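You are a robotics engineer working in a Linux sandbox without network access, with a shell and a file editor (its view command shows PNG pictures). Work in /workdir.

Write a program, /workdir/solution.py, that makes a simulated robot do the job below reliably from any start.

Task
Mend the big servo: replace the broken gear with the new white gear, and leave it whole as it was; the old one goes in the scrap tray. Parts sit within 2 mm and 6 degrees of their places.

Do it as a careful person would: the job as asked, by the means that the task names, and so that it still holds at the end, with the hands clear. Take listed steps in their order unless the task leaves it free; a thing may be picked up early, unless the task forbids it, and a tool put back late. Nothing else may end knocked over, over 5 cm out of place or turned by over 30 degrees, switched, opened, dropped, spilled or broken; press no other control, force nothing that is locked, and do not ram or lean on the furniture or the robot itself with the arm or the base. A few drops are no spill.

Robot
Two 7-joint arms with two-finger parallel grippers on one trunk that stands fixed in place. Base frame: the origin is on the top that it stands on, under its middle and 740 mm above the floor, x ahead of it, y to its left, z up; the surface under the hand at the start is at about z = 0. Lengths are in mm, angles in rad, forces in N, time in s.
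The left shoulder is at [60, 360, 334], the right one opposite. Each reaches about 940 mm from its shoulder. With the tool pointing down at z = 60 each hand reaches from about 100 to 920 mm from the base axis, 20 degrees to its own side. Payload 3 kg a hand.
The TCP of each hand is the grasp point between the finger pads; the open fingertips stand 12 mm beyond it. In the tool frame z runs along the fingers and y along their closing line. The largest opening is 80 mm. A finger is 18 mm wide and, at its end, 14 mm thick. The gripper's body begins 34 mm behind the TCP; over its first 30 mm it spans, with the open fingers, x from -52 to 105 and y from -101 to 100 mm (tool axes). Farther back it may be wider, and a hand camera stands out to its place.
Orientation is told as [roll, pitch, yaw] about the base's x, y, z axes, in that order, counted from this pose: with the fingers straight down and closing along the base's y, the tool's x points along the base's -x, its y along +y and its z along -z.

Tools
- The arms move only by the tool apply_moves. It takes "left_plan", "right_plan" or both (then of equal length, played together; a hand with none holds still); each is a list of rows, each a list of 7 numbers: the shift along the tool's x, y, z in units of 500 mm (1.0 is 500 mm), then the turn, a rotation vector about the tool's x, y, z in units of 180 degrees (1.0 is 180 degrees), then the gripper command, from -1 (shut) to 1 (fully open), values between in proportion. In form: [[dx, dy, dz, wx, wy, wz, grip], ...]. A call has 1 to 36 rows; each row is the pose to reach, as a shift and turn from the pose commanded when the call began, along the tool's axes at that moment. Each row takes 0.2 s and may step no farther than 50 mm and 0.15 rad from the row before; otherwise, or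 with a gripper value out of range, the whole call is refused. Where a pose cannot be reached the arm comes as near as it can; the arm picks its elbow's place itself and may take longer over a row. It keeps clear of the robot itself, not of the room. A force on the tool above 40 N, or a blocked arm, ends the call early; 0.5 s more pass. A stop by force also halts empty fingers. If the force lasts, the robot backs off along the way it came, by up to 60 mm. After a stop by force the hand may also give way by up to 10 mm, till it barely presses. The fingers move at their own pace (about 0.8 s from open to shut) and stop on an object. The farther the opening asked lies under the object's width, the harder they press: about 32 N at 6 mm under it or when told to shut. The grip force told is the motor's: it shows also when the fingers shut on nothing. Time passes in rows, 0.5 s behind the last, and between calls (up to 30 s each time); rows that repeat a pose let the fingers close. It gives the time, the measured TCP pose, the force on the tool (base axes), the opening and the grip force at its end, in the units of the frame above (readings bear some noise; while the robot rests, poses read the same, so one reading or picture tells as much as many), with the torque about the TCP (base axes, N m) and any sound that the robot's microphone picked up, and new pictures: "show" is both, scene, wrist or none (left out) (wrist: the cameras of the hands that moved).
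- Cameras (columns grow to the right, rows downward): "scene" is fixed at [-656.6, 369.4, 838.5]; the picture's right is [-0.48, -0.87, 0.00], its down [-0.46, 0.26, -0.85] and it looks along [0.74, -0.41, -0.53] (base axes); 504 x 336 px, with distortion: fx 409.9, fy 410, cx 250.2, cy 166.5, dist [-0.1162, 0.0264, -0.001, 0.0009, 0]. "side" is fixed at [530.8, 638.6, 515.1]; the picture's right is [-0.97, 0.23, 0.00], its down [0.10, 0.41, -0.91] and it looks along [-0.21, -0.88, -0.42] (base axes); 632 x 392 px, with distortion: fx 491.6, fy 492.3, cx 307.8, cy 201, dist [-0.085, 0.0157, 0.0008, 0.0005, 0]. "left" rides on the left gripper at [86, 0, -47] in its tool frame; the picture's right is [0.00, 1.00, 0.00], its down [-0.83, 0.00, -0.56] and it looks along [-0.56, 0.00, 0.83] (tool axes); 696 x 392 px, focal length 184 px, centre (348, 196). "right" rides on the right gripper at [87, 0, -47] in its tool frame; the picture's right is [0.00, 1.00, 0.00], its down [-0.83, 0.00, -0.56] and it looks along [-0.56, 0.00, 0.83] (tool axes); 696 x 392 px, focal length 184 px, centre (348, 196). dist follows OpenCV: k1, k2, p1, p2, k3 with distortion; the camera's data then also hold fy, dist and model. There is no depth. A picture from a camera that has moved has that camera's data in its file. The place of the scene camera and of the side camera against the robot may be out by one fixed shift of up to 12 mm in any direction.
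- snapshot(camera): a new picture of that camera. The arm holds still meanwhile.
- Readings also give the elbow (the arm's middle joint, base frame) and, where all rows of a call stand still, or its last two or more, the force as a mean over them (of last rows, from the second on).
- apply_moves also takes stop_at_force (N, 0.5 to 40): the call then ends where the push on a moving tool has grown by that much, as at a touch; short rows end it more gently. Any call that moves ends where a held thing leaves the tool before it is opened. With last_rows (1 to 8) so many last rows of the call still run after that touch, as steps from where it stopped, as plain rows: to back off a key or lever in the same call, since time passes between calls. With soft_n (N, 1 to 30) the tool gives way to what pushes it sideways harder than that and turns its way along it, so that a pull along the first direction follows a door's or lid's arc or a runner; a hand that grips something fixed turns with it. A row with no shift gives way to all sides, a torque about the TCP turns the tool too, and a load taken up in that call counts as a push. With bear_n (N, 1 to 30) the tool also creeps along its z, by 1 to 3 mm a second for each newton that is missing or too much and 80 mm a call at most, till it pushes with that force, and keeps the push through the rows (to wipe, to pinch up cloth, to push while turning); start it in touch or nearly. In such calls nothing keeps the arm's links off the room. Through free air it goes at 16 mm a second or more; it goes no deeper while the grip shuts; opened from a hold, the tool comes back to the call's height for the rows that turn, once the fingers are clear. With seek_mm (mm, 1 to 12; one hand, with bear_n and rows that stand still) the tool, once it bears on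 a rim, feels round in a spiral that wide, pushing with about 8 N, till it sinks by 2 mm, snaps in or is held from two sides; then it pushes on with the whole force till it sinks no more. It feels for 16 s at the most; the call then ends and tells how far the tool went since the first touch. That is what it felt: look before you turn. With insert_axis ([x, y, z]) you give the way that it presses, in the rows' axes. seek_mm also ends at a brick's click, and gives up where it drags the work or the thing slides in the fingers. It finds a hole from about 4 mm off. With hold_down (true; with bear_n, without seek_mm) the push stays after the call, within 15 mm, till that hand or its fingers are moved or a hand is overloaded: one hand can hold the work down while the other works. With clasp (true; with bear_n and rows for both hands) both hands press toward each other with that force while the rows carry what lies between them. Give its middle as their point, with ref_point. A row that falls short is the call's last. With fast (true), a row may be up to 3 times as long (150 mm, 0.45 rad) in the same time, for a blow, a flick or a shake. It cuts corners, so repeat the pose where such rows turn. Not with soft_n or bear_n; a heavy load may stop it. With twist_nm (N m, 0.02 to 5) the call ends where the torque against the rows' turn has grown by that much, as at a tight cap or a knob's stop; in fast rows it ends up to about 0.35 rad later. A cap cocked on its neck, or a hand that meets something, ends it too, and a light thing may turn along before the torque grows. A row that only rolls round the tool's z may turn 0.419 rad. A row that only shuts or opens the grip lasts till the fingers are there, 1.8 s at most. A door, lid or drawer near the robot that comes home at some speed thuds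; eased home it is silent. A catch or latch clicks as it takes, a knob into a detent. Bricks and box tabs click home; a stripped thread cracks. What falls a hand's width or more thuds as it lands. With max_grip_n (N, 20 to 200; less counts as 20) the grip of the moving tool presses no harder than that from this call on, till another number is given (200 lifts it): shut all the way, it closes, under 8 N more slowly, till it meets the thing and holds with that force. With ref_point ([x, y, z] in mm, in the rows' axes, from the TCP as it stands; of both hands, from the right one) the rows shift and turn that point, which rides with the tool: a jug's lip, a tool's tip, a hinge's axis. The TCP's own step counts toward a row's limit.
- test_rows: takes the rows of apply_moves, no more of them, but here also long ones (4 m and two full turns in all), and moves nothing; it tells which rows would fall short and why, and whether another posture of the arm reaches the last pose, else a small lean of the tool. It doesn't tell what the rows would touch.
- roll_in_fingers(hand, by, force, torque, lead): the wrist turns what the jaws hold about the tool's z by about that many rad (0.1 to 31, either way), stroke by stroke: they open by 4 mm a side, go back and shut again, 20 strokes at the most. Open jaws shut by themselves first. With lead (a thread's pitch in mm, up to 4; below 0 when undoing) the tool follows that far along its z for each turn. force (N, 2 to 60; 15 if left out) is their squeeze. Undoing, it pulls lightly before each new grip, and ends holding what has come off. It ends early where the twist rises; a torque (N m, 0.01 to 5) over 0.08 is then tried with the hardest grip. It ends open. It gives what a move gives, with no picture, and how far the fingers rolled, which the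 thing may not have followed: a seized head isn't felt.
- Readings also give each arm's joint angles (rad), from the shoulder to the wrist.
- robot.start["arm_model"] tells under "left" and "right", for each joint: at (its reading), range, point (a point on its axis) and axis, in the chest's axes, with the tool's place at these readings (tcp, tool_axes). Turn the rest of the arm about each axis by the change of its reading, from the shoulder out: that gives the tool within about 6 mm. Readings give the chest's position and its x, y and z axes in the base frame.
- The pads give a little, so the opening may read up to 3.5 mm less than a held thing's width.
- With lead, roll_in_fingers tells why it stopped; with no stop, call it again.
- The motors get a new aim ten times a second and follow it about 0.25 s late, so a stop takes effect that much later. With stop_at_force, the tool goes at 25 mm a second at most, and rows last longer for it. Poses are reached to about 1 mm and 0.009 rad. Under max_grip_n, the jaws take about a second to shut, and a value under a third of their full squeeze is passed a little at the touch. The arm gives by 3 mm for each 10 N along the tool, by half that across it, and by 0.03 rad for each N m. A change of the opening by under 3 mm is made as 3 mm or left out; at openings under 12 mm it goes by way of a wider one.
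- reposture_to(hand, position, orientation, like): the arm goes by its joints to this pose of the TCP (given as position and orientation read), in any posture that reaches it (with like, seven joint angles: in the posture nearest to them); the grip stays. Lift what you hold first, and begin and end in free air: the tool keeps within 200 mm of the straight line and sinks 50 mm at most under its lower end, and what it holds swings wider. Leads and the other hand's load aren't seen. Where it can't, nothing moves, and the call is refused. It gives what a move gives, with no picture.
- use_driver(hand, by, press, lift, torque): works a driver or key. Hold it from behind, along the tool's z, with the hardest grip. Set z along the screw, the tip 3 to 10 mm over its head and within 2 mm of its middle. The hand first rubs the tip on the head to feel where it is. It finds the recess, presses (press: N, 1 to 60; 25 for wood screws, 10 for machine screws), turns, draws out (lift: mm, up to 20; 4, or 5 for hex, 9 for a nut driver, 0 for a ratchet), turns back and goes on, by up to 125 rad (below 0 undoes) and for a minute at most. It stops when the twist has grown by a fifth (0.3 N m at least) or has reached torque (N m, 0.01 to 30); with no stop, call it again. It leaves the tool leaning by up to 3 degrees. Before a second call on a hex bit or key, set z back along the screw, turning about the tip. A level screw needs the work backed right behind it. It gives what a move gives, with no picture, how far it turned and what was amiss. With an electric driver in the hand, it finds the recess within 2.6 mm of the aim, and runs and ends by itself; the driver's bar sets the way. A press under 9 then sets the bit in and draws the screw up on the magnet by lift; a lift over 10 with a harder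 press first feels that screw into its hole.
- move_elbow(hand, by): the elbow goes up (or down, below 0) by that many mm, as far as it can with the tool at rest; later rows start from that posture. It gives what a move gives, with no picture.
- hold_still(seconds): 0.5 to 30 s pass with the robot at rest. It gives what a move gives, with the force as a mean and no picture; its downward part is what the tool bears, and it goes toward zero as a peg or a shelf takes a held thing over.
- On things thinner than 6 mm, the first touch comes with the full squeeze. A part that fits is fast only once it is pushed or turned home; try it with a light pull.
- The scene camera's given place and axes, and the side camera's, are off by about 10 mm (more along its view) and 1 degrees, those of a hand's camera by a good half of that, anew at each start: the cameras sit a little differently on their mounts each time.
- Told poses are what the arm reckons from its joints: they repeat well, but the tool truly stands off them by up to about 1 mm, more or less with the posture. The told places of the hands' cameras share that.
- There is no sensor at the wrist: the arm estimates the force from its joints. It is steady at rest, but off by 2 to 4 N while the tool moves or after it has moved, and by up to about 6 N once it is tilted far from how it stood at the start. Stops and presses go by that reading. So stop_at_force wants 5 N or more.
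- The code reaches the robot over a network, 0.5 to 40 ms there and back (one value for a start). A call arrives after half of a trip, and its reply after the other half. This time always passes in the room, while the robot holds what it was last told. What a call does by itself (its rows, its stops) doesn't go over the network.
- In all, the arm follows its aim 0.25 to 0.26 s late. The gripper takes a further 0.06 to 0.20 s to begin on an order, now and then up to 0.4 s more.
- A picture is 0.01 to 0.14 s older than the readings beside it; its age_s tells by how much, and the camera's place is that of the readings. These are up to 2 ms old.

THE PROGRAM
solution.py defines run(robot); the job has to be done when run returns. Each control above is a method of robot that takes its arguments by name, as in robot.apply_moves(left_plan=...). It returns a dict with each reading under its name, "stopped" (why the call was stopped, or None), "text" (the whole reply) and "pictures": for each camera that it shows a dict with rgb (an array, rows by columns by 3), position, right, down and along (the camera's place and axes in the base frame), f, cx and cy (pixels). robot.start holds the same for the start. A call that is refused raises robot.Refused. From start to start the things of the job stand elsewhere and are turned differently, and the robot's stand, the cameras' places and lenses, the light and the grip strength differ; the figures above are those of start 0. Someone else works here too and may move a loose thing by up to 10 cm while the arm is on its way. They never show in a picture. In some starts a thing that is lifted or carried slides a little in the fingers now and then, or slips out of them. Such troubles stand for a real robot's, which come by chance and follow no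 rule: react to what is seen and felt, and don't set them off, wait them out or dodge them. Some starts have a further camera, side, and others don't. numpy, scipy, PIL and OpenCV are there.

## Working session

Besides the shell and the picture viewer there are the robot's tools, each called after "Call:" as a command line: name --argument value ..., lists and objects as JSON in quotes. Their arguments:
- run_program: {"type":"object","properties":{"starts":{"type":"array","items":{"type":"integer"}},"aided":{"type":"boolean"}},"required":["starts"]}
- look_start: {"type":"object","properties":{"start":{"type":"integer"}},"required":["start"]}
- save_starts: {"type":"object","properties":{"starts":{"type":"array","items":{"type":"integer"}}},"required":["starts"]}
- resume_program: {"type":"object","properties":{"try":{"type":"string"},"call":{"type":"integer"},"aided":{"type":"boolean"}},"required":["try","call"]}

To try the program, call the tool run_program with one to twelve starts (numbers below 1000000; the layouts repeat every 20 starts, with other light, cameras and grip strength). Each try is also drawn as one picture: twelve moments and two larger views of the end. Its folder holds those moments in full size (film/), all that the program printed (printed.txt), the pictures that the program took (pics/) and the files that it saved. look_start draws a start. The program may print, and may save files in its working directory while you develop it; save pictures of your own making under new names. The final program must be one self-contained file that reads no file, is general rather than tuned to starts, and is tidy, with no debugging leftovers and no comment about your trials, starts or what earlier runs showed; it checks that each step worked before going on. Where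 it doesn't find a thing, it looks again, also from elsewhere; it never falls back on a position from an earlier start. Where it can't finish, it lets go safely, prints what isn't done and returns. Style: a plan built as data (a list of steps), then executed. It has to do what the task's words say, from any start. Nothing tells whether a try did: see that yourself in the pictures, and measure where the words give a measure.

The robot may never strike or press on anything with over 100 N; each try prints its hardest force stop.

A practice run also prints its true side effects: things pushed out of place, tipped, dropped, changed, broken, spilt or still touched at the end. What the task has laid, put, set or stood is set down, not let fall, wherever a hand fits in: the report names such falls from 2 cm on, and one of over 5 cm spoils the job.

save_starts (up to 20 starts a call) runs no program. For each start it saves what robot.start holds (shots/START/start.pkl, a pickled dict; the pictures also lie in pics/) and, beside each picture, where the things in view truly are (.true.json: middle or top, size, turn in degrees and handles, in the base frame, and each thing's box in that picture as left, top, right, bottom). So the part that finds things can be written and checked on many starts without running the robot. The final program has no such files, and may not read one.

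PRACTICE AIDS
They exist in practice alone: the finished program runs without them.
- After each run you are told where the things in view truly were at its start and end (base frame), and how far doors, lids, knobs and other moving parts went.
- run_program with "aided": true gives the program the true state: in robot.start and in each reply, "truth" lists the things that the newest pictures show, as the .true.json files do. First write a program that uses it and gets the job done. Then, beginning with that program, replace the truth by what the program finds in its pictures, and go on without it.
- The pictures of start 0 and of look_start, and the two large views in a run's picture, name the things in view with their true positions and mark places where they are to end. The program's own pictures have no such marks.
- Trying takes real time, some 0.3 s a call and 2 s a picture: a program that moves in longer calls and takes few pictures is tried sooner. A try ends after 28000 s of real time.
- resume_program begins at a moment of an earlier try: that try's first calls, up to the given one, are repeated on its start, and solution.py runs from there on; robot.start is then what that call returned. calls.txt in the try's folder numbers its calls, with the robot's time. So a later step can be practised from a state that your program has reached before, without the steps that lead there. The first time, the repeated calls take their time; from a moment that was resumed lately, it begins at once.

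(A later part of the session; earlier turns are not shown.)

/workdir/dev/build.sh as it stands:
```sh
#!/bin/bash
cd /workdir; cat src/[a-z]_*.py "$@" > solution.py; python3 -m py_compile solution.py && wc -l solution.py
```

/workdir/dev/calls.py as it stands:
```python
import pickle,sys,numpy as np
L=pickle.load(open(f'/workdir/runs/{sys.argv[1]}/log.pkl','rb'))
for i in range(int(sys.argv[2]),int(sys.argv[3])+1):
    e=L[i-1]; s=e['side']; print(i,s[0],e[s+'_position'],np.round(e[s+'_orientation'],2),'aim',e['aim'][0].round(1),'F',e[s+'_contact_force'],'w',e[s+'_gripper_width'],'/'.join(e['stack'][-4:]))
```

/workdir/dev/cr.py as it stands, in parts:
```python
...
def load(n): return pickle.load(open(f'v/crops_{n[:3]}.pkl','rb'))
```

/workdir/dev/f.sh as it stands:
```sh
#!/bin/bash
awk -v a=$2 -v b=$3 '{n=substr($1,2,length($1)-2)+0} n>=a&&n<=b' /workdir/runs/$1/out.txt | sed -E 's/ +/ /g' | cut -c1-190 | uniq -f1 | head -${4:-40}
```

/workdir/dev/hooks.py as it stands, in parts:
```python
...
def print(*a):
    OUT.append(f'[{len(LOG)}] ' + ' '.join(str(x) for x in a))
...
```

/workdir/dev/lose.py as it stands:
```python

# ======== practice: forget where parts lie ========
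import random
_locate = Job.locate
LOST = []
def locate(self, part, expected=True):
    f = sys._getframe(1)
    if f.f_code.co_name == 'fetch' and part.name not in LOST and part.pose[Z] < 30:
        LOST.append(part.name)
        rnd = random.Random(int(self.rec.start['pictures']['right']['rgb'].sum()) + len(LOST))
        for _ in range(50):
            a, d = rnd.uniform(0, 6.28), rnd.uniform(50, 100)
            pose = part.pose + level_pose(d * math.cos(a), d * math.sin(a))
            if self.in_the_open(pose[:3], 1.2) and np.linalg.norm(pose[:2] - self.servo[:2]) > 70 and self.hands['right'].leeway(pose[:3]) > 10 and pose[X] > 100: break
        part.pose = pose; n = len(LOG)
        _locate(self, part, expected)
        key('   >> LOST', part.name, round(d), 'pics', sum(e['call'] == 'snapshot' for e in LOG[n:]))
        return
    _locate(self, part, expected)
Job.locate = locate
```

```bash
cd /workdir; dev/build.sh dev/hooks.py dev/lose.py
```

```text
1483 solution.py
```

Call:
run_program --starts '[297,317,320,322,325,329,349,340]' --aided true

```text
start 297: the program ran to its end; ended at 736 s after 777 calls; force stops 0; side effects: none; picture: runs/049_start297/film.png
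truly, at the start (base frame, mm): white gear middle [280.0, 169.0, 11.0], turned -78.0 degrees; gear cover middle [203.0, 0.0, 63.0], turned -90.0 degrees; servo disc middle [203.0, -17.0, 84.0], turned -90.0 degrees; scrap tray top [192.0, -244.0, 4.0], turned -52.0 degrees; servo leaflet middle [471.0, -92.0, 133.0], turned -99.0 degrees
truly, at the end (base frame, mm): white gear middle [203.0, -17.0, 58.0], turned -63.0 degrees; gear cover middle [203.0, 0.0, 63.0], turned -90.0 degrees; servo disc middle [203.0, -17.0, 84.0], turned -89.0 degrees; broken gear middle [191.0, -245.0, 9.0], turned -143.0 degrees; scrap tray top [192.0, -244.0, 4.0], turned -52.0 degrees
calls 592 cpu 23 setbacks 1 | [592] The servo is mended.

start 317: the program ran to its end; ended at 880 s after 900 calls; force stops 0; side effects: none; picture: runs/049_start317/film.png
truly, at the start (base frame, mm): white gear middle [280.0, 169.0, 11.0], turned -78.0 degrees; gear cover middle [203.0, 0.0, 63.0], turned -90.0 degrees; servo disc middle [203.0, -17.0, 84.0], turned -90.0 degrees; scrap tray top [192.0, -244.0, 4.0], turned -52.0 degrees; servo leaflet middle [471.0, -92.0, 133.0], turned -99.0 degrees
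truly, at the end (base frame, mm): white gear middle [203.0, -17.0, 58.0], turned -62.0 degrees; gear cover middle [203.0, 0.0, 63.0], turned -90.0 degrees; servo disc middle [203.0, -17.0, 84.0], turned -90.0 degrees; broken gear middle [192.0, -245.0, 9.0], turned -141.0 degrees; scrap tray top [192.0, -244.0, 4.0], turned -52.0 degrees
calls 709 cpu 25 setbacks 3 | [709] The servo is mended.

start 320: the program ran to its end; ended at 625 s after 696 calls; force stops 0; side effects: none; picture: runs/049_start320/film.png
truly, at the start (base frame, mm): white gear middle [265.0, 83.0, 11.0], turned -77.0 degrees; gear cover middle [253.0, -50.0, 63.0], turned -90.0 degrees; servo disc middle [253.0, -67.0, 84.0], turned -90.0 degrees; scrap tray top [108.0, -111.0, 4.0], turned 113.0 degrees; servo leaflet middle [563.0, -43.0, 133.0], turned -73.0 degrees
truly, at the end (base frame, mm): white gear middle [253.0, -67.0, 58.0], turned -17.0 degrees; gear cover middle [253.0, -50.0, 63.0], turned -90.0 degrees; servo disc middle [253.0, -67.0, 84.0], turned -90.0 degrees; broken gear middle [109.0, -112.0, 9.0], turned 158.0 degrees; scrap tray top [108.0, -111.0, 4.0], turned 113.0 degrees; number six rib middle [487.0, 383.0, 18.0], turned -180.0 degrees; number three rib middle [454.0, 376.0, 18.0], turned -180.0 degrees
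calls 510 cpu 22 setbacks 0 | [510] The servo is mended.

start 322: the program ran to its end; ended at 760 s after 833 calls; force stops 0; side effects: none; picture: runs/049_start322/film.png
truly, at the start (base frame, mm): white gear middle [196.0, 133.0, 16.0], turned -105.0 degrees; gear cover middle [203.0, 0.0, 63.0], turned -90.0 degrees; servo disc middle [203.0, -17.0, 84.0], turned -90.0 degrees; scrap tray top [296.0, 29.0, 4.0], turned -60.0 degrees; servo leaflet middle [520.0, -20.0, 133.0], turned -75.0 degrees; number six rib middle [437.0, 433.0, 18.0], turned -180.0 degrees; number three rib middle [404.0, 426.0, 18.0], turned -180.0 degrees; number eight rib middle [371.0, 437.0, 18.0], turned -180.0 degrees; number one rib middle [338.0, 422.0, 18.0], turned -180.0 degrees; number five rib middle [305.0, 431.0, 18.0], turned -180.0 degrees; number nine rib middle [272.0, 440.0, 18.0], turned -180.0 degrees; scrap tray middle [296.0, 29.0, 10.0], turned -60.0 degrees; number two rib middle [239.0, 424.0, 18.0], turned -180.0 degrees
truly, at the end (base frame, mm): white gear middle [203.0, -17.0, 58.0], turned -105.0 degrees; gear cover middle [203.0, 0.0, 63.0], turned -90.0 degrees; servo disc middle [203.0, -17.0, 84.0], turned -90.0 degrees; broken gear middle [303.0, 33.0, 9.0], turned 33.0 degrees; scrap tray top [296.0, 29.0, 4.0], turned -60.0 degrees
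calls 616 cpu 23 setbacks 1 | [616] The servo is mended.

start 325: the program ran to its end; ended at 618 s after 648 calls; force stops 0; side effects: none; picture: runs/049_start325/film.png
truly, at the start (base frame, mm): white gear middle [228.0, 162.0, 11.0], turned -97.0 degrees; gear cover middle [253.0, 0.0, 63.0], turned -90.0 degrees; servo disc middle [253.0, -17.0, 84.0], turned -90.0 degrees; scrap tray top [173.0, -209.0, 4.0], turned -80.0 degrees; servo leaflet middle [531.0, -56.0, 133.0], turned -104.0 degrees; scrap tray middle [173.0, -209.0, 10.0], turned -80.0 degrees
truly, at the end (base frame, mm): white gear middle [253.0, -17.0, 58.0], turned -97.0 degrees; gear cover middle [253.0, 0.0, 63.0], turned -90.0 degrees; servo disc middle [253.0, -17.0, 84.0], turned -90.0 degrees; number six rib middle [487.0, 433.0, 18.0], turned -180.0 degrees
calls 489 cpu 20 setbacks 0 | [489] The servo is mended.

start 329: the program ran to its end; ended at 718 s after 750 calls; force stops 0; side effects: none; picture: runs/049_start329/film.png
truly, at the start (base frame, mm): white gear middle [255.0, 143.0, 15.0], turned -65.0 degrees; gear cover middle [203.0, 0.0, 63.0], turned -90.0 degrees; servo disc middle [203.0, -17.0, 84.0], turned -90.0 degrees; scrap tray top [148.0, -212.0, 4.0], turned -78.0 degrees; servo leaflet middle [460.0, -32.0, 133.0], turned -96.0 degrees; scrap tray middle [148.0, -212.0, 10.0], turned -78.0 degrees
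truly, at the end (base frame, mm): white gear middle [203.0, -17.0, 58.0], turned -66.0 degrees; gear cover middle [203.0, 0.0, 63.0], turned -90.0 degrees; servo disc middle [203.0, -17.0, 84.0], turned -90.0 degrees; broken gear middle [148.0, -212.0, 9.0], turned -138.0 degrees; scrap tray top [148.0, -212.0, 4.0], turned -78.0 degrees
calls 571 cpu 22 setbacks 1 | [571] The servo is mended.

start 349: the program ran to its end; ended at 729 s after 747 calls; force stops 0; side effects: none; picture: runs/049_start349/film.png
truly, at the start (base frame, mm): white gear middle [255.0, 143.0, 15.0], turned -65.0 degrees; gear cover middle [203.0, 0.0, 63.0], turned -90.0 degrees; servo disc middle [203.0, -17.0, 84.0], turned -90.0 degrees; scrap tray top [148.0, -212.0, 4.0], turned -78.0 degrees; servo leaflet middle [460.0, -32.0, 133.0], turned -96.0 degrees; scrap tray middle [148.0, -212.0, 10.0], turned -78.0 degrees; number six rib middle [437.0, 433.0, 18.0], turned -180.0 degrees; number three rib middle [404.0, 426.0, 18.0], turned -180.0 degrees
truly, at the end (base frame, mm): white gear middle [203.0, -17.0, 58.0], turned -65.0 degrees; gear cover middle [203.0, 0.0, 63.0], turned -90.0 degrees; servo disc middle [203.0, -17.0, 84.0], turned -90.0 degrees; broken gear middle [149.0, -213.0, 9.0], turned -136.0 degrees; scrap tray top [148.0, -212.0, 4.0], turned -78.0 degrees
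calls 554 cpu 23 setbacks 1 | [554] The servo is mended.

start 340: the program ran to its end; ended at 612 s after 684 calls; force stops 0; side effects: none; picture: runs/049_start340/film.png
truly, at the start (base frame, mm): white gear middle [265.0, 83.0, 11.0], turned -77.0 degrees; gear cover middle [253.0, -50.0, 63.0], turned -90.0 degrees; servo disc middle [253.0, -67.0, 84.0], turned -90.0 degrees; scrap tray top [108.0, -111.0, 4.0], turned 113.0 degrees; servo leaflet middle [563.0, -43.0, 133.0], turned -73.0 degrees; number six rib middle [487.0, 383.0, 18.0], turned -180.0 degrees; number three rib middle [454.0, 376.0, 18.0], turned 180.0 degrees
truly, at the end (base frame, mm): white gear middle [253.0, -67.0, 58.0], turned -17.0 degrees; gear cover middle [253.0, -50.0, 63.0], turned -90.0 degrees; servo disc middle [253.0, -67.0, 84.0], turned -90.0 degrees; broken gear middle [107.0, -110.0, 9.0], turned 155.0 degrees; scrap tray top [108.0, -111.0, 4.0], turned 113.0 degrees; number six rib middle [487.0, 383.0, 18.0], turned -180.0 degrees; number three rib middle [454.0, 376.0, 18.0], turned 180.0 degrees
calls 502 cpu 21 setbacks 0 | [502] The servo is mended.
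```

```bash
cd /workdir; for s in 297 317 322 329 349; do echo == $s; grep -E 'STOP|setback|Stopped|MOVED|Search|out of reach' runs/049_start$s/out.txt | grep -v 'ball bear' | sed -E 's/ +/ /g; s/\(the readings are from after the stop\)//' | cut -c1-170 | head -12; done
```

```text
== 297
[384] MOVED gear cover [440.0, 260.0, 15.0] -> [464.0, 235.0, 15.0] tilt 0 tcp [440.2, 260.4, 61.5] put_on/fetch/take/go/travel/play
[385] MOVED gear cover [464.0, 235.0, 15.0] -> [500.0, 196.0, 15.0] tilt 0 tcp [440.2, 260.4, 61.4] put_on/fetch/take/set_jaws/play
[398] setback: the fingers missed the cover
== 317
[433] setback: the output gear does not go on its pin
[441] setback: something is in the way of the output gear
[503] MOVED gear cover [439.0, 261.0, 15.0] -> [417.0, 202.0, 15.0] tilt 0 tcp [439.6, 259.9, 60.7] put_on/fetch/take/go/travel/play
[515] setback: the fingers missed the cover
== 322
[229] >> right hand out of reach, approached as far as the arm can: row 2 (row 2: the arm would meet the robot's body; short by 8.0 mm and 0.017 rad)
[526] setback: the disc does not sit in its place
== 329
[170] STOP stopped in row 4 (right hand): the held thing left the tool [339.6, 300.5, 35.9] take_off/set_down/move/play
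[170] setback: the brass gear slipped from the fingers
== 349
[212] STOP ped in row 4 (left hand): the arm was blocked (arm near the other arm) [149.9, 226.9, 68.1] put_on/fetch/locate/locate/inspect/look_down/look_from/go/travel/pl
[212] setback: the right hand was stopped on its way
[213] >> right hand out of reach, approached as far as the arm can: row 3 (row 3: the arm would meet the other arm; short by 5.0 mm and 0.0 rad)
[457] >> right hand out of reach, approached as far as the arm can: row 6 (row 6: the arm would meet the other arm; short by 4.0 mm and 0.0 rad)
```

```bash
cd /workdir; dev/f.sh 049_start317 335 500 40; echo; dev/f.sh 049_start322 490 616 30; echo; dev/f.sh 049_start349 205 225 20; python3 dev/calls.py 049_start349 208 217 | cut -c1-140; python3 - <<'E'
import pickle
L=pickle.load(open('/workdir/runs/049_start349/log.pkl','rb'))
for i in (209,210,211,212): print(L[i]['left_position'],L[i]['left_elbow'],L[i]['right_elbow'],L[i]['right_joint angles'],L[i]['stopped'])
E
```

```text
[341] inspect output gear True (299.3 40.6 0.0 | 0 0 -178.4) true (299 41 0 | 0 2)
[341] >> LOST output gear 60 pics 7
[358] took output gear right w 8.1 [-0.6 -0. 25.4]
[359] SLID output gear [-0.4 -1.4 13.7 0.3] -> [-1.7 0.6 21.1 0.3] tilt 1 tcp [203.6, -18.7, 111.1] w 6.1 put_on/go/travel/play
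[367] lower left 7.4 [203.2 -18.6 95.1] [1.2 2.7 1.7]
[378] lower left 7.2 [203. -17.2 95.1] [0.6 2. 0.7]
[390] lower left 7.4 [203.2 -18.8 95.4] [0.8 2.9 0.9]
[400] lower left 7.4 [202.1 -18.3 95.2] [ 4.2 -1.5 3.4]
[411] lower left 7.2 [203.9 -18. 95. ] [-1.4 0.1 2.7]
[420] SLID output gear [-1.7 0.6 21.1 0.3] -> [-0.7 0. 21.2 2. ] tilt 6 tcp [203.0, -16.7, 95.2] w 6.1 put_on/feel_on/lower/rise/move/play
[420] lower left 7.4 [203. -16.7 95.2] [ 1.9 -1.6 3.1]
[425] SLID output gear [-0.7 0. 21.2 2. ] -> [-2.3 0.2 21.4 1.7] tilt 5 tcp [203.1, -20.3, 100.4] w 6.1 put_on/feel_on/settle/move/play
[432] lower left 7.4 [203. -19.6 95.3] [1.7 1.6 0.1]
[433] setback: the output gear does not go on its pin
[439] SLID output gear [-2.3 0.2 21.4 1.7] -> [-1.3 -1. 20.5 0. ] tilt 0 tcp [300.3, 41.0, 32.5] w 6.1 recover/set_down/lower/rise/move/play
[441] lower left 7.1 [300. 39.9 32.5] [-0.1 0.6 0.2]
[441] setback: something is in the way of the output gear
[445] SLID output gear [-1.3 -1. 20.5 0. ] -> [-1.5 0.8 21.3 0. ] tilt 0 tcp [359.8, 259.5, 34.3] w 6.1 recover/set_down/move/play
[448] lower left 7.3 [360.2 260.1 32.7] [0.5 1.5 0.9]
[450] let go (360.2 260.7 7.3 | 0 0 90.2)
[455] inspect output gear True (359.6 260.6 0.5 | 0 0 90.2) true (360 261 0 | 0 -105)
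[473] took output gear right w 8.5 [ 0.3 -0. 25.1]
[489] let go (203.0 -17.7 62.0 | 0 0 90.1)
[492] mark [-0.1 0. -0. ] 0.86
[492] sits output gear True true (203 -17 62 | 0 -105)
[492] put_on cover
[496] inspect cover False guess (500.6 254.3 1.2 | 0 0 89.8) true (439 244 0 | 0 -90)

[504] took disc right w 33.0 [ 1. 0. 14.]
[520] >> heard: snap
[523] let go (203.3 -16.3 79.0 | 0 0 89.8)
[526] sits disc False true (203 -17 79 | 0 -105)
[526] setback: the disc does not sit in its place
[530] sits disc False true (203 -17 79 | 0 -105)
[534] inspect disc True (203.5 -16.3 79.7 | 0 0 75.2) true (203 -17 79 | 0 -105)
[549] >> heard: pop
[549] took disc right w 33.0 [ 0.7 0. 13.2]
[558] let go (339.6 -100.0 10.5 | 0 0 89.6)
[567] inspect disc True (339.7 -99.5 -0.0 | 0 0 89.4) true (340 -100 0 | 0 -90)
[584] took disc right w 33.0 [-0.3 0. 14. ]
[600] >> heard: snap
[603] let go (203.3 -16.3 79.0 | 0 0 89.8)
[606] mark [ 0.3 0.8 -0. ] 0.97
[606] sits disc True true (203 -17 79 | 0 -90)
[606] scrap broken gear
[610] tray True 2 (296.2 29.4 0.0 | 0 0 119.6)
[614] inspect broken gear True (303.2 33.6 3.2 | 0 0 -150.2) true (303 33 4 | 0 33)
[614] rest
[616] The servo is mended.

[208] inspect broken gear True (149.6 -213.4 3.5 | 0 0 42.3) true (149 -213 4 | 0 -136)
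[208] put_on white gear
[212] STOP ped in row 4 (left hand): the arm was blocked (arm near the other arm) [149.9, 226.9, 68.1] put_on/fetch/locate/locate/inspect/look_down/look_from/go/travel/play
[212] setback: the right hand was stopped on its way
[213] >> right hand out of reach, approached as far as the arm can: row 3 (row 3: the arm would meet the other arm; short by 5.0 mm and 0.0 rad)
[213] test 6 (row 6: the arm would meet the other arm
[213] test 26 (row 26: the arm would meet the other arm
[217] inspect white gear False guess (191.1 171.9 10.4 | -5 23 90.2) true (255 143 5 | 22 -65)
[217] test 14 (row 4: the arm would meet the robot's body
[221] test 29 (row 4: the arm would meet the other arm
[221] test 24 (row 22: the arm would meet the other arm
[221] test 26 (row 7: the arm would meet the robot's body
[221] test 22 (row 21: the arm would meet the robot's body
[221] test 27 (row 8: the arm would meet the robot's body
[221] test 22 (row 21: the arm would meet the robot's body
[221] test 27 (row 8: the arm would meet the robot's body
[221] test 24 (row 8: the arm would meet the robot's body
208 r [164.7, -163.1, 54.2] [0.   0.45 0.74] aim [ 165.1 -162.8   54.5] F [-0.7, -0.2, 0.6] w 79.9 inspect/look_down/look_from/look
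209 r [190.6, 171.9, 54.2] [-0.    0.08  1.85] aim [ 165.1 -162.8   54.5] F [-0.7, -0.1, 0.6] w 79.9 look_from/go/travel/play
210 r [176.6, 241.8, 68.8] [-0.    0.    2.07] aim [190.9 172.   54.5] F [-1.0, -0.3, 0.0] w 79.9 look_from/go/travel/play
211 r [176.6, 241.8, 68.8] [-0.    0.    2.07] aim [176.6 241.5  68.4] F [-1.0, -0.3, 0.0] w 79.9 inspect/look_down/look_from/look
212 r [149.9, 226.9, 68.1] [-0.    0.    2.07] aim [176.6 241.5  68.4] F [0.5, -1.1, -0.3] w 79.9 look_from/go/travel/play
213 r [150.4, 227.1, 87.2] [-0.    0.    2.07] aim [149.9 226.9  68.1] F [-1.5, 0.3, -0.4] w 79.9 recover/rise/move/play
214 r [259.2, 191.3, 67.9] [0.   0.   0.57] aim [150.4 227.1  87.2] F [0.7, -1.0, 0.5] w 79.9 look_from/go/travel/play
215 r [259.2, 191.3, 67.9] [0.   0.   0.57] aim [259.6 191.3  68.4] F [0.7, -1.0, 0.5] w 79.9 inspect/look_down/look_from/look
216 r [237.0, 225.6, 68.0] [0.   0.   0.57] aim [259.6 191.3  68.4] F [0.5, -1.3, -0.1] w 79.9 look_from/go/travel/play
217 r [237.0, 225.6, 68.0] [0.   0.   0.57] aim [236.9 226.4  68.4] F [0.5, -1.3, -0.1] w 79.9 inspect/look_down/look_from/look
[540.4, 360.1, 453.9] [58.9, 363.8, 661.1] [165.0, -133.1, 544.2] [1.025, 0.63, 0.358, 1.955, -0.368, 0.62, -0.452] None
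[540.4, 360.1, 453.9] [58.9, 363.8, 661.1] [165.0, -133.1, 544.2] [1.025, 0.63, 0.358, 1.955, -0.368, 0.62, -0.452] None
[540.3, 360.0, 453.9] [57.9, 364.1, 660.9] [133.2, -133.1, 558.0] [1.176, 0.567, 0.236, 2.039, -0.243, 0.56, -0.49] stopped in row 4 (left hand): the arm was blocked (arm near the other arm); the commanded pose is now the measured one
[540.4, 359.9, 453.9] [59.2, 364.0, 661.0] [131.1, -143.0, 567.1] [1.164, 0.525, 0.251, 2.047, -0.229, 0.595, -0.499] None
```

```bash
cd /workdir; grep -n 'disc' runs/049_start322/out.txt | sed -E 's/ +/ /g' | cut -c1-150 | head -20; python3 - <<'E'
import pickle
L=pickle.load(open('/workdir/runs/049_start322/log.pkl','rb'))
last=None
for i,e in enumerate(L[:530]):
    for t in e.get('truth') or []:
        if t['name']=='servo disc' and i>470:
            s=(t['yaw'],round(e['right_orientation'][2]*57.3))
            if s!=last: print(i+1,t['centre'],s,e['right_gripper_width'],'/'.join(e['stack'][-3:]))
            last=s
E
```

```text
6:[42] take_off disc
8:[57] took disc right w 33.0 [ 0.2 0. 15. ]
10:[71] inspect disc True (340.3 -100.1 0.9 | 0 0 90.0) true (340 -101 0 | 0 -90)
102:[473] put_on disc
103:[477] inspect disc False guess (349.4 -192.9 0.9 | 0 0 90.0) true (340 -101 0 | 0 -90)
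104:[487] inspect disc True (340.5 -99.9 0.7 | 0 0 90.0) true (340 -101 0 | 0 -90)
105:[487] >> LOST disc 93 pics 7
106:[504] took disc right w 33.0 [ 1. 0. 14.]
109:[526] sits disc False true (203 -17 79 | 0 -105)
110:[526] setback: the disc does not sit in its place
111:[530] sits disc False true (203 -17 79 | 0 -105)
112:[534] inspect disc True (203.5 -16.3 79.7 | 0 0 75.2) true (203 -17 79 | 0 -105)
114:[549] took disc right w 33.0 [ 0.7 0. 13.2]
116:[567] inspect disc True (339.7 -99.5 -0.0 | 0 0 89.4) true (340 -100 0 | 0 -90)
117:[584] took disc right w 33.0 [-0.3 0. 14. ]
121:[606] sits disc True true (203 -17 79 | 0 -90)
472 [340.0, -101.0, 5.0] (-90.0, 90) 79.9 go/travel/play
480 [340.0, -101.0, 5.0] (-90.0, 119) 79.9 go/travel/play
488 [340.0, -101.0, 5.0] (-90.0, 90) 79.9 go/travel/play
505 [203.0, -17.0, 105.0] (-105.0, 90) 32.8 go/travel/play
```

```bash
cd /workdir; cp -r src old/src_049; dev/build.sh; python3 -m pyflakes solution.py 2>&1 | head; python3 -c "import ast;ast.parse(open('solution.py').read())"; awk 'length>120' solution.py | wc -l; grep -nE 'truth|open\(|pickle|LOG|debug' solution.py; tail -5 solution.py
```

```text
1363 solution.py
python3.13: No module named pyflakes
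0
906:    def in_the_open(self, points, shadow=0.0):
918:        return patches((tint.strength(view.sample(TABLE)) > 0) & self.in_the_open(TABLE, 1.2), least, most)[:1]
971:        strange = shown & (self.bare == 0) & self.in_the_open(TABLE, 0.8) & (known.query(TABLE[..., :2])[0] > 40)
1035:        places = places[(places == places.clip(TABLE[0, 0], TABLE[-1, -1])).all(1) & self.in_the_open(places, 1.2)]
1043:                if score > 0.65 and self.in_the_open(guess[:3]) and not scrapped:
1174:        usable = (bare > 8) & self.in_the_open(spots, 1.2) & ~within(spots, self.mat, MAT_SIZE)
            for last_step in (job.recover, job.unload, job.rest):
                    last_step()
            return
    print("The servo is mended.")
```

Call:
run_program --starts '[400,401,402,403,404,405,406,407,408,409,410,411]'

```text
start 400: the program ran to its end; ended at 578 s after 617 calls; force stops 0; side effects: none; picture: runs/050_start400/film.png
truly, at the start (base frame, mm): white gear middle [265.0, 83.0, 11.0], turned -77.0 degrees; gear cover middle [253.0, -50.0, 63.0], turned -90.0 degrees; servo disc middle [253.0, -67.0, 84.0], turned -90.0 degrees; scrap tray top [108.0, -111.0, 4.0], turned 113.0 degrees; servo leaflet middle [563.0, -43.0, 133.0], turned -73.0 degrees; number six rib middle [487.0, 383.0, 18.0], turned -180.0 degrees; number three rib middle [454.0, 376.0, 18.0], turned -180.0 degrees
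truly, at the end (base frame, mm): white gear middle [253.0, -67.0, 58.0], turned -25.0 degrees; gear cover middle [253.0, -50.0, 63.0], turned -90.0 degrees; servo disc middle [253.0, -67.0, 84.0], turned -90.0 degrees; broken gear middle [108.0, -111.0, 9.0], turned 159.0 degrees; scrap tray top [108.0, -111.0, 4.0], turned 113.0 degrees; number six rib middle [487.0, 383.0, 18.0], turned -180.0 degrees; number three rib middle [454.0, 376.0, 18.0], turned -180.0 degrees
The servo is mended.

start 401: the program ran to its end; ended at 593 s after 622 calls; force stops 0; side effects: none; picture: runs/050_start401/film.png
truly, at the start (base frame, mm): white gear middle [263.0, 184.0, 11.0], turned -80.0 degrees; gear cover middle [253.0, 50.0, 63.0], turned -90.0 degrees; servo disc middle [253.0, 33.0, 84.0], turned -90.0 degrees; scrap tray top [256.0, -77.0, 4.0], turned 177.0 degrees; servo leaflet middle [539.0, 26.0, 133.0], turned -98.0 degrees; number three rib middle [454.0, 476.0, 18.0], turned 180.0 degrees; number six rib middle [487.0, 483.0, 18.0], turned -180.0 degrees; number one rib middle [388.0, 471.0, 18.0], turned 180.0 degrees; number eight rib middle [421.0, 487.0, 18.0], turned -180.0 degrees; number five rib middle [355.0, 480.0, 18.0], turned -180.0 degrees; number nine rib middle [322.0, 489.0, 18.0], turned -180.0 degrees; number two rib middle [289.0, 474.0, 18.0], turned -180.0 degrees
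truly, at the end (base frame, mm): white gear middle [253.0, 33.0, 58.0], turned -28.0 degrees; gear cover middle [253.0, 50.0, 63.0], turned -90.0 degrees; servo disc middle [253.0, 33.0, 84.0], turned -90.0 degrees; broken gear middle [257.0, -69.0, 9.0], turned -92.0 degrees; scrap tray top [256.0, -77.0, 4.0], turned 177.0 degrees
setback: the fingers missed the brass gear
The servo is mended.

start 402: the program ran to its end; ended at 593 s after 604 calls; force stops 0; side effects: none; picture: runs/050_start402/film.png
truly, at the start (base frame, mm): white gear middle [196.0, 133.0, 16.0], turned -105.0 degrees; gear cover middle [203.0, 0.0, 63.0], turned -90.0 degrees; servo disc middle [203.0, -17.0, 84.0], turned -90.0 degrees; scrap tray top [296.0, 29.0, 4.0], turned -60.0 degrees; servo leaflet middle [520.0, -20.0, 133.0], turned -75.0 degrees; number six rib middle [437.0, 433.0, 18.0], turned -180.0 degrees; number three rib middle [404.0, 426.0, 18.0], turned 180.0 degrees; number eight rib middle [371.0, 437.0, 18.0], turned -180.0 degrees; number one rib middle [338.0, 421.0, 18.0], turned 180.0 degrees
truly, at the end (base frame, mm): white gear middle [203.0, -17.0, 58.0], turned -105.0 degrees; gear cover middle [203.0, 0.0, 63.0], turned -90.0 degrees; servo disc middle [203.0, -17.0, 84.0], turned -90.0 degrees; broken gear middle [296.0, 29.0, 9.0], turned 32.0 degrees; scrap tray top [296.0, 29.0, 4.0], turned -60.0 degrees
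The servo is mended.

start 403: the program ran to its end; ended at 551 s after 566 calls; force stops 0; side effects: none; picture: runs/050_start403/film.png
truly, at the start (base frame, mm): white gear middle [258.0, 193.0, 11.0], turned -97.0 degrees; gear cover middle [253.0, 50.0, 63.0], turned -90.0 degrees; servo disc middle [253.0, 33.0, 84.0], turned -90.0 degrees; scrap tray top [229.0, -176.0, 4.0], turned -102.0 degrees; servo leaflet middle [535.0, 104.0, 133.0], turned -81.0 degrees; number six rib middle [487.0, 483.0, 18.0], turned -180.0 degrees; number three rib middle [454.0, 476.0, 18.0], turned 180.0 degrees; number eight rib middle [421.0, 487.0, 18.0], turned -180.0 degrees; number one rib middle [388.0, 471.0, 18.0], turned 180.0 degrees; number five rib middle [355.0, 480.0, 18.0], turned -180.0 degrees; number nine rib middle [322.0, 489.0, 18.0], turned -180.0 degrees
truly, at the end (base frame, mm): white gear middle [253.0, 33.0, 58.0], turned -31.0 degrees; gear cover middle [253.0, 50.0, 63.0], turned -90.0 degrees; servo disc middle [253.0, 33.0, 84.0], turned -91.0 degrees; broken gear middle [229.0, -177.0, 9.0], turned -12.0 degrees; scrap tray top [229.0, -176.0, 4.0], turned -102.0 degrees
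The servo is mended.

start 404: the program ran to its end; ended at 577 s after 570 calls; force stops 0; side effects: none; picture: runs/050_start404/film.png
truly, at the start (base frame, mm): white gear middle [265.0, 225.0, 11.0], turned -60.0 degrees; gear cover middle [253.0, 50.0, 63.0], turned -90.0 degrees; servo disc middle [253.0, 33.0, 84.0], turned -90.0 degrees; scrap tray top [314.0, -121.0, 4.0], turned -91.0 degrees; servo leaflet middle [544.0, 106.0, 133.0], turned -105.0 degrees; number six rib middle [487.0, 483.0, 18.0], turned -180.0 degrees; number three rib middle [454.0, 476.0, 18.0], turned -180.0 degrees; number eight rib middle [421.0, 487.0, 18.0], turned -180.0 degrees; number one rib middle [388.0, 472.0, 18.0], turned -180.0 degrees; number five rib middle [355.0, 481.0, 18.0], turned -180.0 degrees; number nine rib middle [322.0, 490.0, 18.0], turned -180.0 degrees; scrap tray middle [314.0, -121.0, 10.0], turned -91.0 degrees; number two rib middle [289.0, 474.0, 18.0], turned -180.0 degrees; number seven rib middle [256.0, 485.0, 18.0], turned -180.0 degrees
truly, at the end (base frame, mm): white gear middle [253.0, 33.0, 58.0], turned 0.0 degrees; gear cover middle [253.0, 50.0, 63.0], turned -90.0 degrees; servo disc middle [253.0, 33.0, 84.0], turned -90.0 degrees; broken gear middle [305.0, -122.0, 9.0], turned 0.0 degrees; scrap tray top [314.0, -121.0, 4.0], turned -91.0 degrees; servo leaflet middle [544.0, 106.0, 133.0], turned -105.0 degrees
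The servo is mended.

start 405: the program ran to its end; ended at 558 s after 568 calls; force stops 0; side effects: none; picture: runs/050_start405/film.png
truly, at the start (base frame, mm): white gear middle [228.0, 162.0, 11.0], turned -97.0 degrees; gear cover middle [253.0, 0.0, 63.0], turned -90.0 degrees; servo disc middle [253.0, -17.0, 84.0], turned -90.0 degrees; scrap tray top [173.0, -208.0, 4.0], turned -80.0 degrees; servo leaflet middle [531.0, -56.0, 133.0], turned -104.0 degrees; number six rib middle [487.0, 433.0, 18.0], turned -180.0 degrees; number three rib middle [454.0, 426.0, 18.0], turned -180.0 degrees; number eight rib middle [421.0, 437.0, 18.0], turned -180.0 degrees; number one rib middle [388.0, 422.0, 18.0], turned -180.0 degrees
truly, at the end (base frame, mm): white gear middle [253.0, -17.0, 58.0], turned -98.0 degrees; gear cover middle [253.0, 0.0, 63.0], turned -90.0 degrees; servo disc middle [253.0, -17.0, 84.0], turned -90.0 degrees; broken gear middle [179.0, -207.0, 9.0], turned 9.0 degrees; scrap tray top [173.0, -208.0, 4.0], turned -80.0 degrees; number six rib middle [487.0, 433.0, 18.0], turned -180.0 degrees
The servo is mended.

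start 406: the program ran to its end; ended at 566 s after 568 calls; force stops 0; side effects: none; picture: runs/050_start406/film.png
truly, at the start (base frame, mm): white gear middle [257.0, 199.0, 11.0], turned -99.0 degrees; gear cover middle [253.0, 50.0, 63.0], turned -90.0 degrees; servo disc middle [253.0, 33.0, 84.0], turned -90.0 degrees; scrap tray top [273.0, -93.0, 4.0], turned -106.0 degrees; servo leaflet middle [518.0, -78.0, 133.0], turned -71.0 degrees; number six rib middle [487.0, 483.0, 18.0], turned -180.0 degrees; number three rib middle [454.0, 476.0, 18.0], turned 180.0 degrees; scrap tray middle [273.0, -93.0, 10.0], turned -106.0 degrees; number eight rib middle [421.0, 487.0, 18.0], turned -180.0 degrees; number one rib middle [388.0, 471.0, 18.0], turned 180.0 degrees; number five rib middle [355.0, 480.0, 18.0], turned -180.0 degrees; number nine rib middle [322.0, 489.0, 18.0], turned -180.0 degrees; number two rib middle [289.0, 474.0, 18.0], turned -180.0 degrees
truly, at the end (base frame, mm): white gear middle [253.0, 33.0, 58.0], turned -31.0 degrees; gear cover middle [253.0, 50.0, 63.0], turned -90.0 degrees; servo disc middle [253.0, 33.0, 84.0], turned -90.0 degrees; broken gear middle [274.0, -94.0, 9.0], turned 133.0 degrees; scrap tray top [273.0, -93.0, 4.0], turned -106.0 degrees
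The servo is mended.

start 407: the program ran to its end; ended at 661 s after 670 calls; force stops 0; side effects: none; picture: runs/050_start407/film.png
truly, at the start (base frame, mm): white gear middle [232.0, 224.0, 15.0], turned -97.0 degrees; gear cover middle [253.0, 50.0, 63.0], turned -90.0 degrees; servo disc middle [253.0, 33.0, 84.0], turned -90.0 degrees; scrap tray top [289.0, -88.0, 4.0], turned 107.0 degrees; servo leaflet middle [527.0, -9.0, 133.0], turned -87.0 degrees; number three rib middle [454.0, 476.0, 18.0], turned 180.0 degrees; number one rib middle [388.0, 471.0, 18.0], turned 180.0 degrees; number six rib middle [487.0, 483.0, 18.0], turned -180.0 degrees; number eight rib middle [421.0, 487.0, 18.0], turned -180.0 degrees; scrap tray middle [289.0, -88.0, 10.0], turned 107.0 degrees; number five rib middle [355.0, 480.0, 18.0], turned -180.0 degrees; number nine rib middle [322.0, 489.0, 18.0], turned -180.0 degrees; number two rib middle [289.0, 474.0, 18.0], turned -180.0 degrees; number seven rib middle [256.0, 485.0, 18.0], turned -180.0 degrees; number four rib middle [223.0, 478.0, 18.0], turned -180.0 degrees
truly, at the end (base frame, mm): white gear middle [253.0, 33.0, 58.0], turned -97.0 degrees; gear cover middle [253.0, 50.0, 63.0], turned -90.0 degrees; servo disc middle [253.0, 33.0, 84.0], turned -90.0 degrees; broken gear middle [289.0, -88.0, 9.0], turned -119.0 degrees; scrap tray top [289.0, -88.0, 4.0], turned 107.0 degrees
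setback: the disc does not sit in its place
The servo is mended.

start 408: the program ran to its end; ended at 595 s after 632 calls; force stops 0; side effects: none; picture: runs/050_start408/film.png
truly, at the start (base frame, mm): white gear middle [217.0, 238.0, 15.0], turned -92.0 degrees; gear cover middle [253.0, 50.0, 63.0], turned -90.0 degrees; servo disc middle [253.0, 33.0, 84.0], turned -90.0 degrees; scrap tray top [268.0, -113.0, 4.0], turned -163.0 degrees; servo leaflet middle [556.0, -49.0, 133.0], turned -87.0 degrees; scrap tray middle [268.0, -113.0, 10.0], turned -163.0 degrees; number six rib middle [487.0, 483.0, 18.0], turned -180.0 degrees; number three rib middle [454.0, 476.0, 18.0], turned -180.0 degrees
truly, at the end (base frame, mm): white gear middle [253.0, 33.0, 58.0], turned -83.0 degrees; gear cover middle [253.0, 50.0, 63.0], turned -90.0 degrees; servo disc middle [253.0, 33.0, 84.0], turned -90.0 degrees; broken gear middle [268.0, -113.0, 9.0], turned -72.0 degrees; scrap tray top [268.0, -113.0, 4.0], turned -163.0 degrees
setback: the fingers missed the brass gear
The servo is mended.

start 409: the program ran to its end; ended at 852 s after 785 calls; force stops 0; side effects: none; picture: runs/050_start409/film.png
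truly, at the start (base frame, mm): white gear middle [255.0, 143.0, 15.0], turned -65.0 degrees; gear cover middle [203.0, 0.0, 63.0], turned -90.0 degrees; servo disc middle [203.0, -17.0, 84.0], turned -90.0 degrees; scrap tray top [148.0, -212.0, 4.0], turned -78.0 degrees; servo leaflet middle [460.0, -32.0, 133.0], turned -96.0 degrees
truly, at the end (base frame, mm): black gear middle [203.0, 2.0, 53.0], turned -90.0 degrees; white gear middle [203.0, -17.0, 58.0], turned -65.0 degrees; brass gear middle [203.0, 2.0, 63.0], turned -90.0 degrees; output gear middle [237.0, -112.0, 8.0], turned 121.0 degrees; gear cover middle [80.0, 180.0, 15.0], turned -90.0 degrees; servo disc middle [300.0, -100.0, 5.0], turned 178.0 degrees; broken gear middle [149.0, -212.0, 9.0], turned -137.0 degrees; scrap tray top [148.0, -212.0, 4.0], turned -78.0 degrees
setback: the output gear slipped from the fingers
Stopped: the output gear is not to be seen lying flat anywhere. Not done: put the output gear back; put the cover back; put the disc back; see that the broken gear is still in the tray; clear the hands

start 410: the program ran to its end; ended at 597 s after 596 calls; force stops 0; side effects: none; picture: runs/050_start410/film.png
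truly, at the start (base frame, mm): white gear middle [183.0, 217.0, 11.0], turned -105.0 degrees; gear cover middle [203.0, 50.0, 63.0], turned -90.0 degrees; servo disc middle [203.0, 33.0, 84.0], turned -90.0 degrees; scrap tray top [310.0, -43.0, 4.0], turned -68.0 degrees; servo leaflet middle [507.0, -69.0, 133.0], turned -96.0 degrees; number six rib middle [437.0, 483.0, 18.0], turned -180.0 degrees; number three rib middle [404.0, 476.0, 18.0], turned 180.0 degrees; number eight rib middle [371.0, 487.0, 18.0], turned -180.0 degrees; number one rib middle [338.0, 471.0, 18.0], turned 180.0 degrees; scrap tray middle [310.0, -43.0, 10.0], turned -68.0 degrees; number five rib middle [305.0, 480.0, 18.0], turned -180.0 degrees; number nine rib middle [272.0, 489.0, 18.0], turned -180.0 degrees; number two rib middle [239.0, 474.0, 18.0], turned -180.0 degrees; number seven rib middle [206.0, 485.0, 18.0], turned -180.0 degrees
truly, at the end (base frame, mm): white gear middle [203.0, 33.0, 58.0], turned -106.0 degrees; gear cover middle [203.0, 50.0, 63.0], turned -90.0 degrees; servo disc middle [203.0, 33.0, 84.0], turned -90.0 degrees; broken gear middle [317.0, -39.0, 9.0], turned 175.0 degrees; scrap tray top [310.0, -43.0, 4.0], turned -68.0 degrees
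The servo is mended.

start 411: the program ran to its end; ended at 544 s after 566 calls; force stops 0; side effects: none; picture: runs/050_start411/film.png
truly, at the start (base frame, mm): white gear middle [254.0, 210.0, 11.0], turned -113.0 degrees; gear cover middle [253.0, 50.0, 63.0], turned -90.0 degrees; servo disc middle [253.0, 33.0, 84.0], turned -90.0 degrees; scrap tray top [318.0, -134.0, 4.0], turned -78.0 degrees; servo leaflet middle [519.0, -68.0, 133.0], turned -101.0 degrees; scrap tray middle [318.0, -134.0, 10.0], turned -78.0 degrees; number three rib middle [454.0, 476.0, 18.0], turned -180.0 degrees; number six rib middle [487.0, 483.0, 18.0], turned -180.0 degrees; number eight rib middle [421.0, 487.0, 18.0], turned -180.0 degrees; number one rib middle [388.0, 472.0, 18.0], turned -180.0 degrees; number five rib middle [355.0, 481.0, 18.0], turned -180.0 degrees; number nine rib middle [322.0, 490.0, 18.0], turned -180.0 degrees
truly, at the end (base frame, mm): white gear middle [253.0, 33.0, 58.0], turned -106.0 degrees; gear cover middle [253.0, 50.0, 63.0], turned -90.0 degrees; servo disc middle [253.0, 33.0, 84.0], turned -90.0 degrees; broken gear middle [317.0, -135.0, 9.0], turned -168.0 degrees; scrap tray top [318.0, -134.0, 4.0], turned -78.0 degrees
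The servo is mended.
```

```bash
cd /workdir; cp solution.py old/solution_050.py; ls runs/050_start409 runs/050_start409/film; ls runs/050_start409/pics | wc -l; ls runs/050_start409/pics | tail -5
```

```text
runs/050_start409:
calls.txt
film
film.png
pics
printed.txt
solution.py

runs/050_start409/film:
00_0s.png
01_38s.png
02_76s.png
03_111s.png
04_156s.png
05_217s.png
06_270s.png
07_372s.png
08_508s.png
09_630s.png
10_736s.png
11_852s.png
226
820_right.png
826_right.json
826_right.png
830_right.json
830_right.png
```

View /workdir/runs/050_start409/film.png

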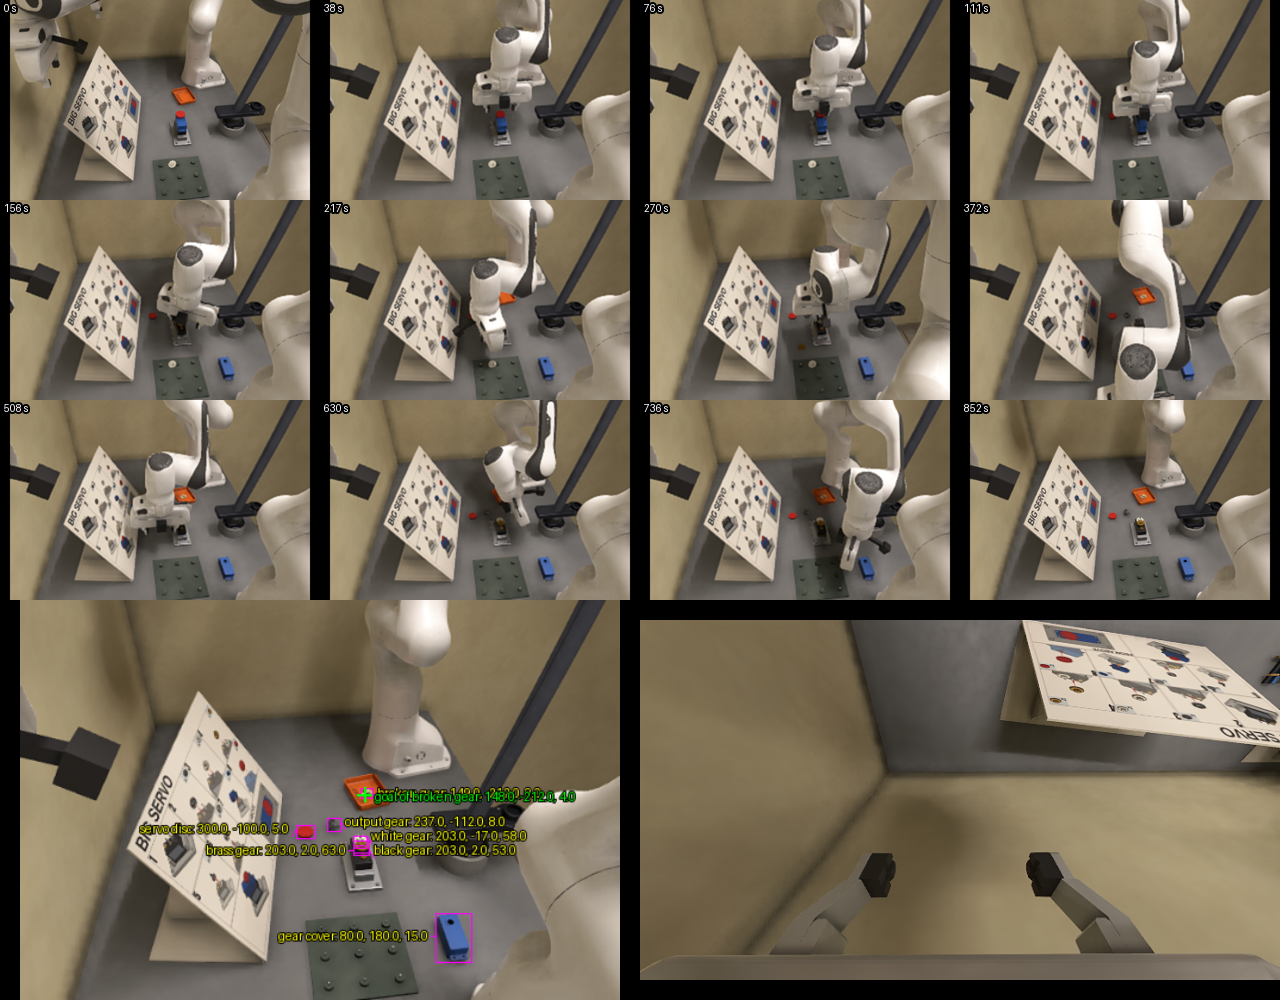

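View /workdir/runs/050_start410/film.png

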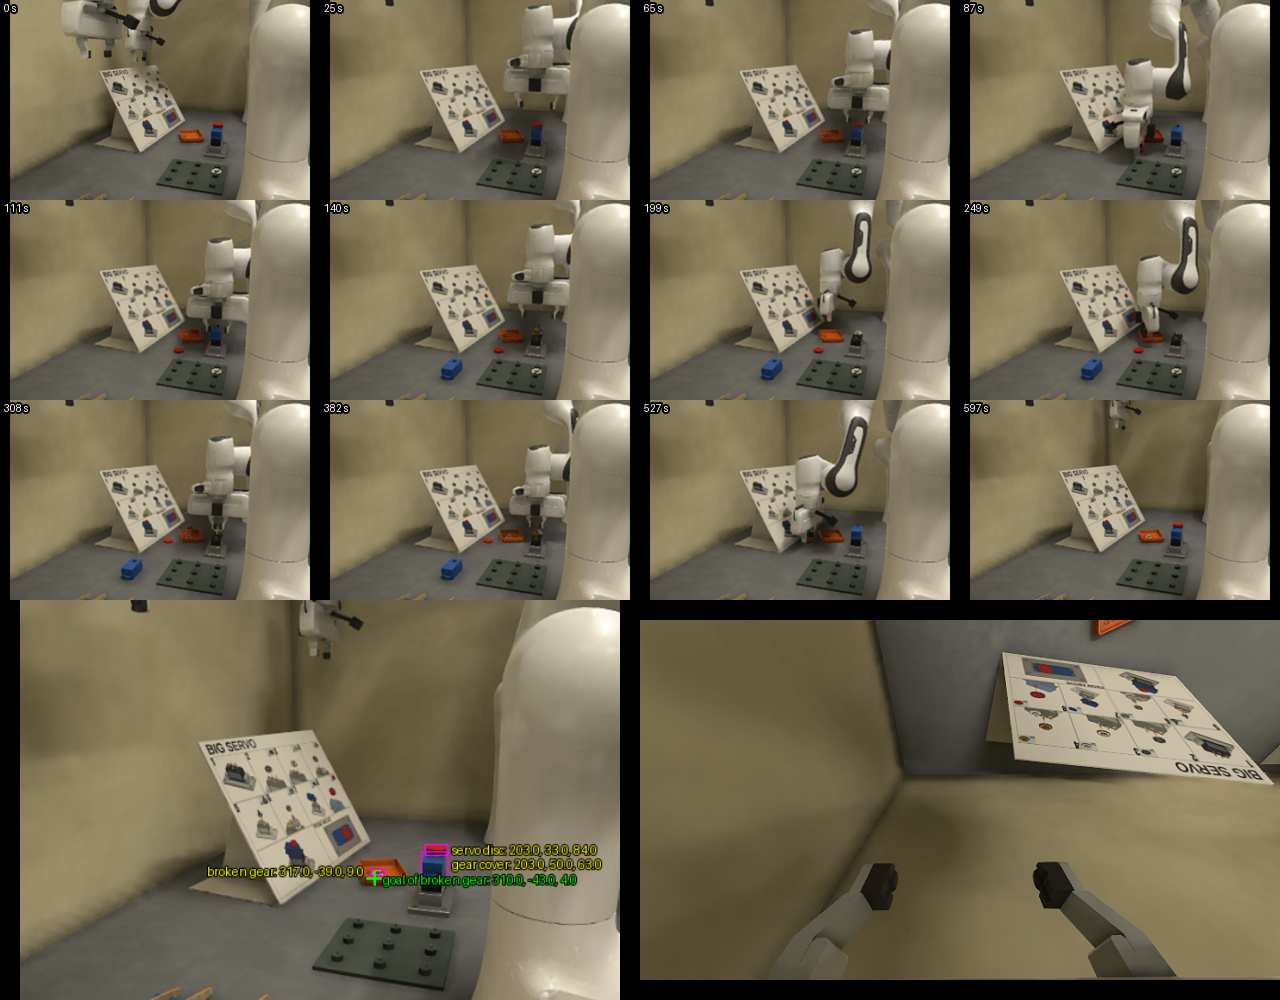

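```bash
cd /workdir; cat > dev/q43.py <<'E'
import json,glob,cv2,numpy as np,sys
run=sys.argv[1]; P=np.array(eval(sys.argv[2]),float); first=int(sys.argv[3])
out=[]
for f in sorted(glob.glob(f'runs/{run}/pics/*_right.json')):
    n=int(f.split('/')[-1][:3])
    if n<first: continue
    c=json.load(open(f)); A=np.array([c['right'],c['down'],c['along']]); s=A@(P-c['position'])
    if s[2]<20: continue
    u=np.array([c['cx'],c['cy']])+c['f']*s[:2]/s[2]; r=int(c['f']*45/s[2])
    if r<u[0]<696-r and r<u[1]<392-r and np.linalg.norm(s)<170:
        im=cv2.imread(f[:-4]+'png')[int(u[1])-r:int(u[1])+r,int(u[0])-r:int(u[0])+r]
        im=cv2.resize(im,(300,300),interpolation=cv2.INTER_CUBIC); cv2.putText(im,str(n),(3,15),0,.5,(0,255,255)); out.append(im)
print(len(out)); out=out[:12]; out+=[out[0]*0]*(-len(out)%4)
cv2.imwrite('/tmp/a.png',np.vstack([np.hstack(out[i:i+4]) for i in range(0,len(out),4)]))
E
python3 dev/q43.py 050_start409 "(240,-105,8)" 440; ls runs/050_start409/pics/*right.png | sed 's/.*\///; s/_right.png//' | tr '\n' ' '
```

```text
12
000 012 015 022 026 030 035 039 043 048 052 056 061 065 071 076 080 083 121 124 175 178 215 218 257 260 269 272 314 318 322 325 330 333 372 375 423 427 430 473 477 481 510 514 517 521 525 529 533 537 542 546 550 554 558 562 566 571 576 580 584 588 593 597 602 607 611 616 621 625 629 633 643 648 652 656 660 666 670 674 679 684 688 692 696 701 705 710 715 719 723 728 734 739 744 749 754 759 765 770 776 782 787 793 799 805 812 820 826 830 
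```

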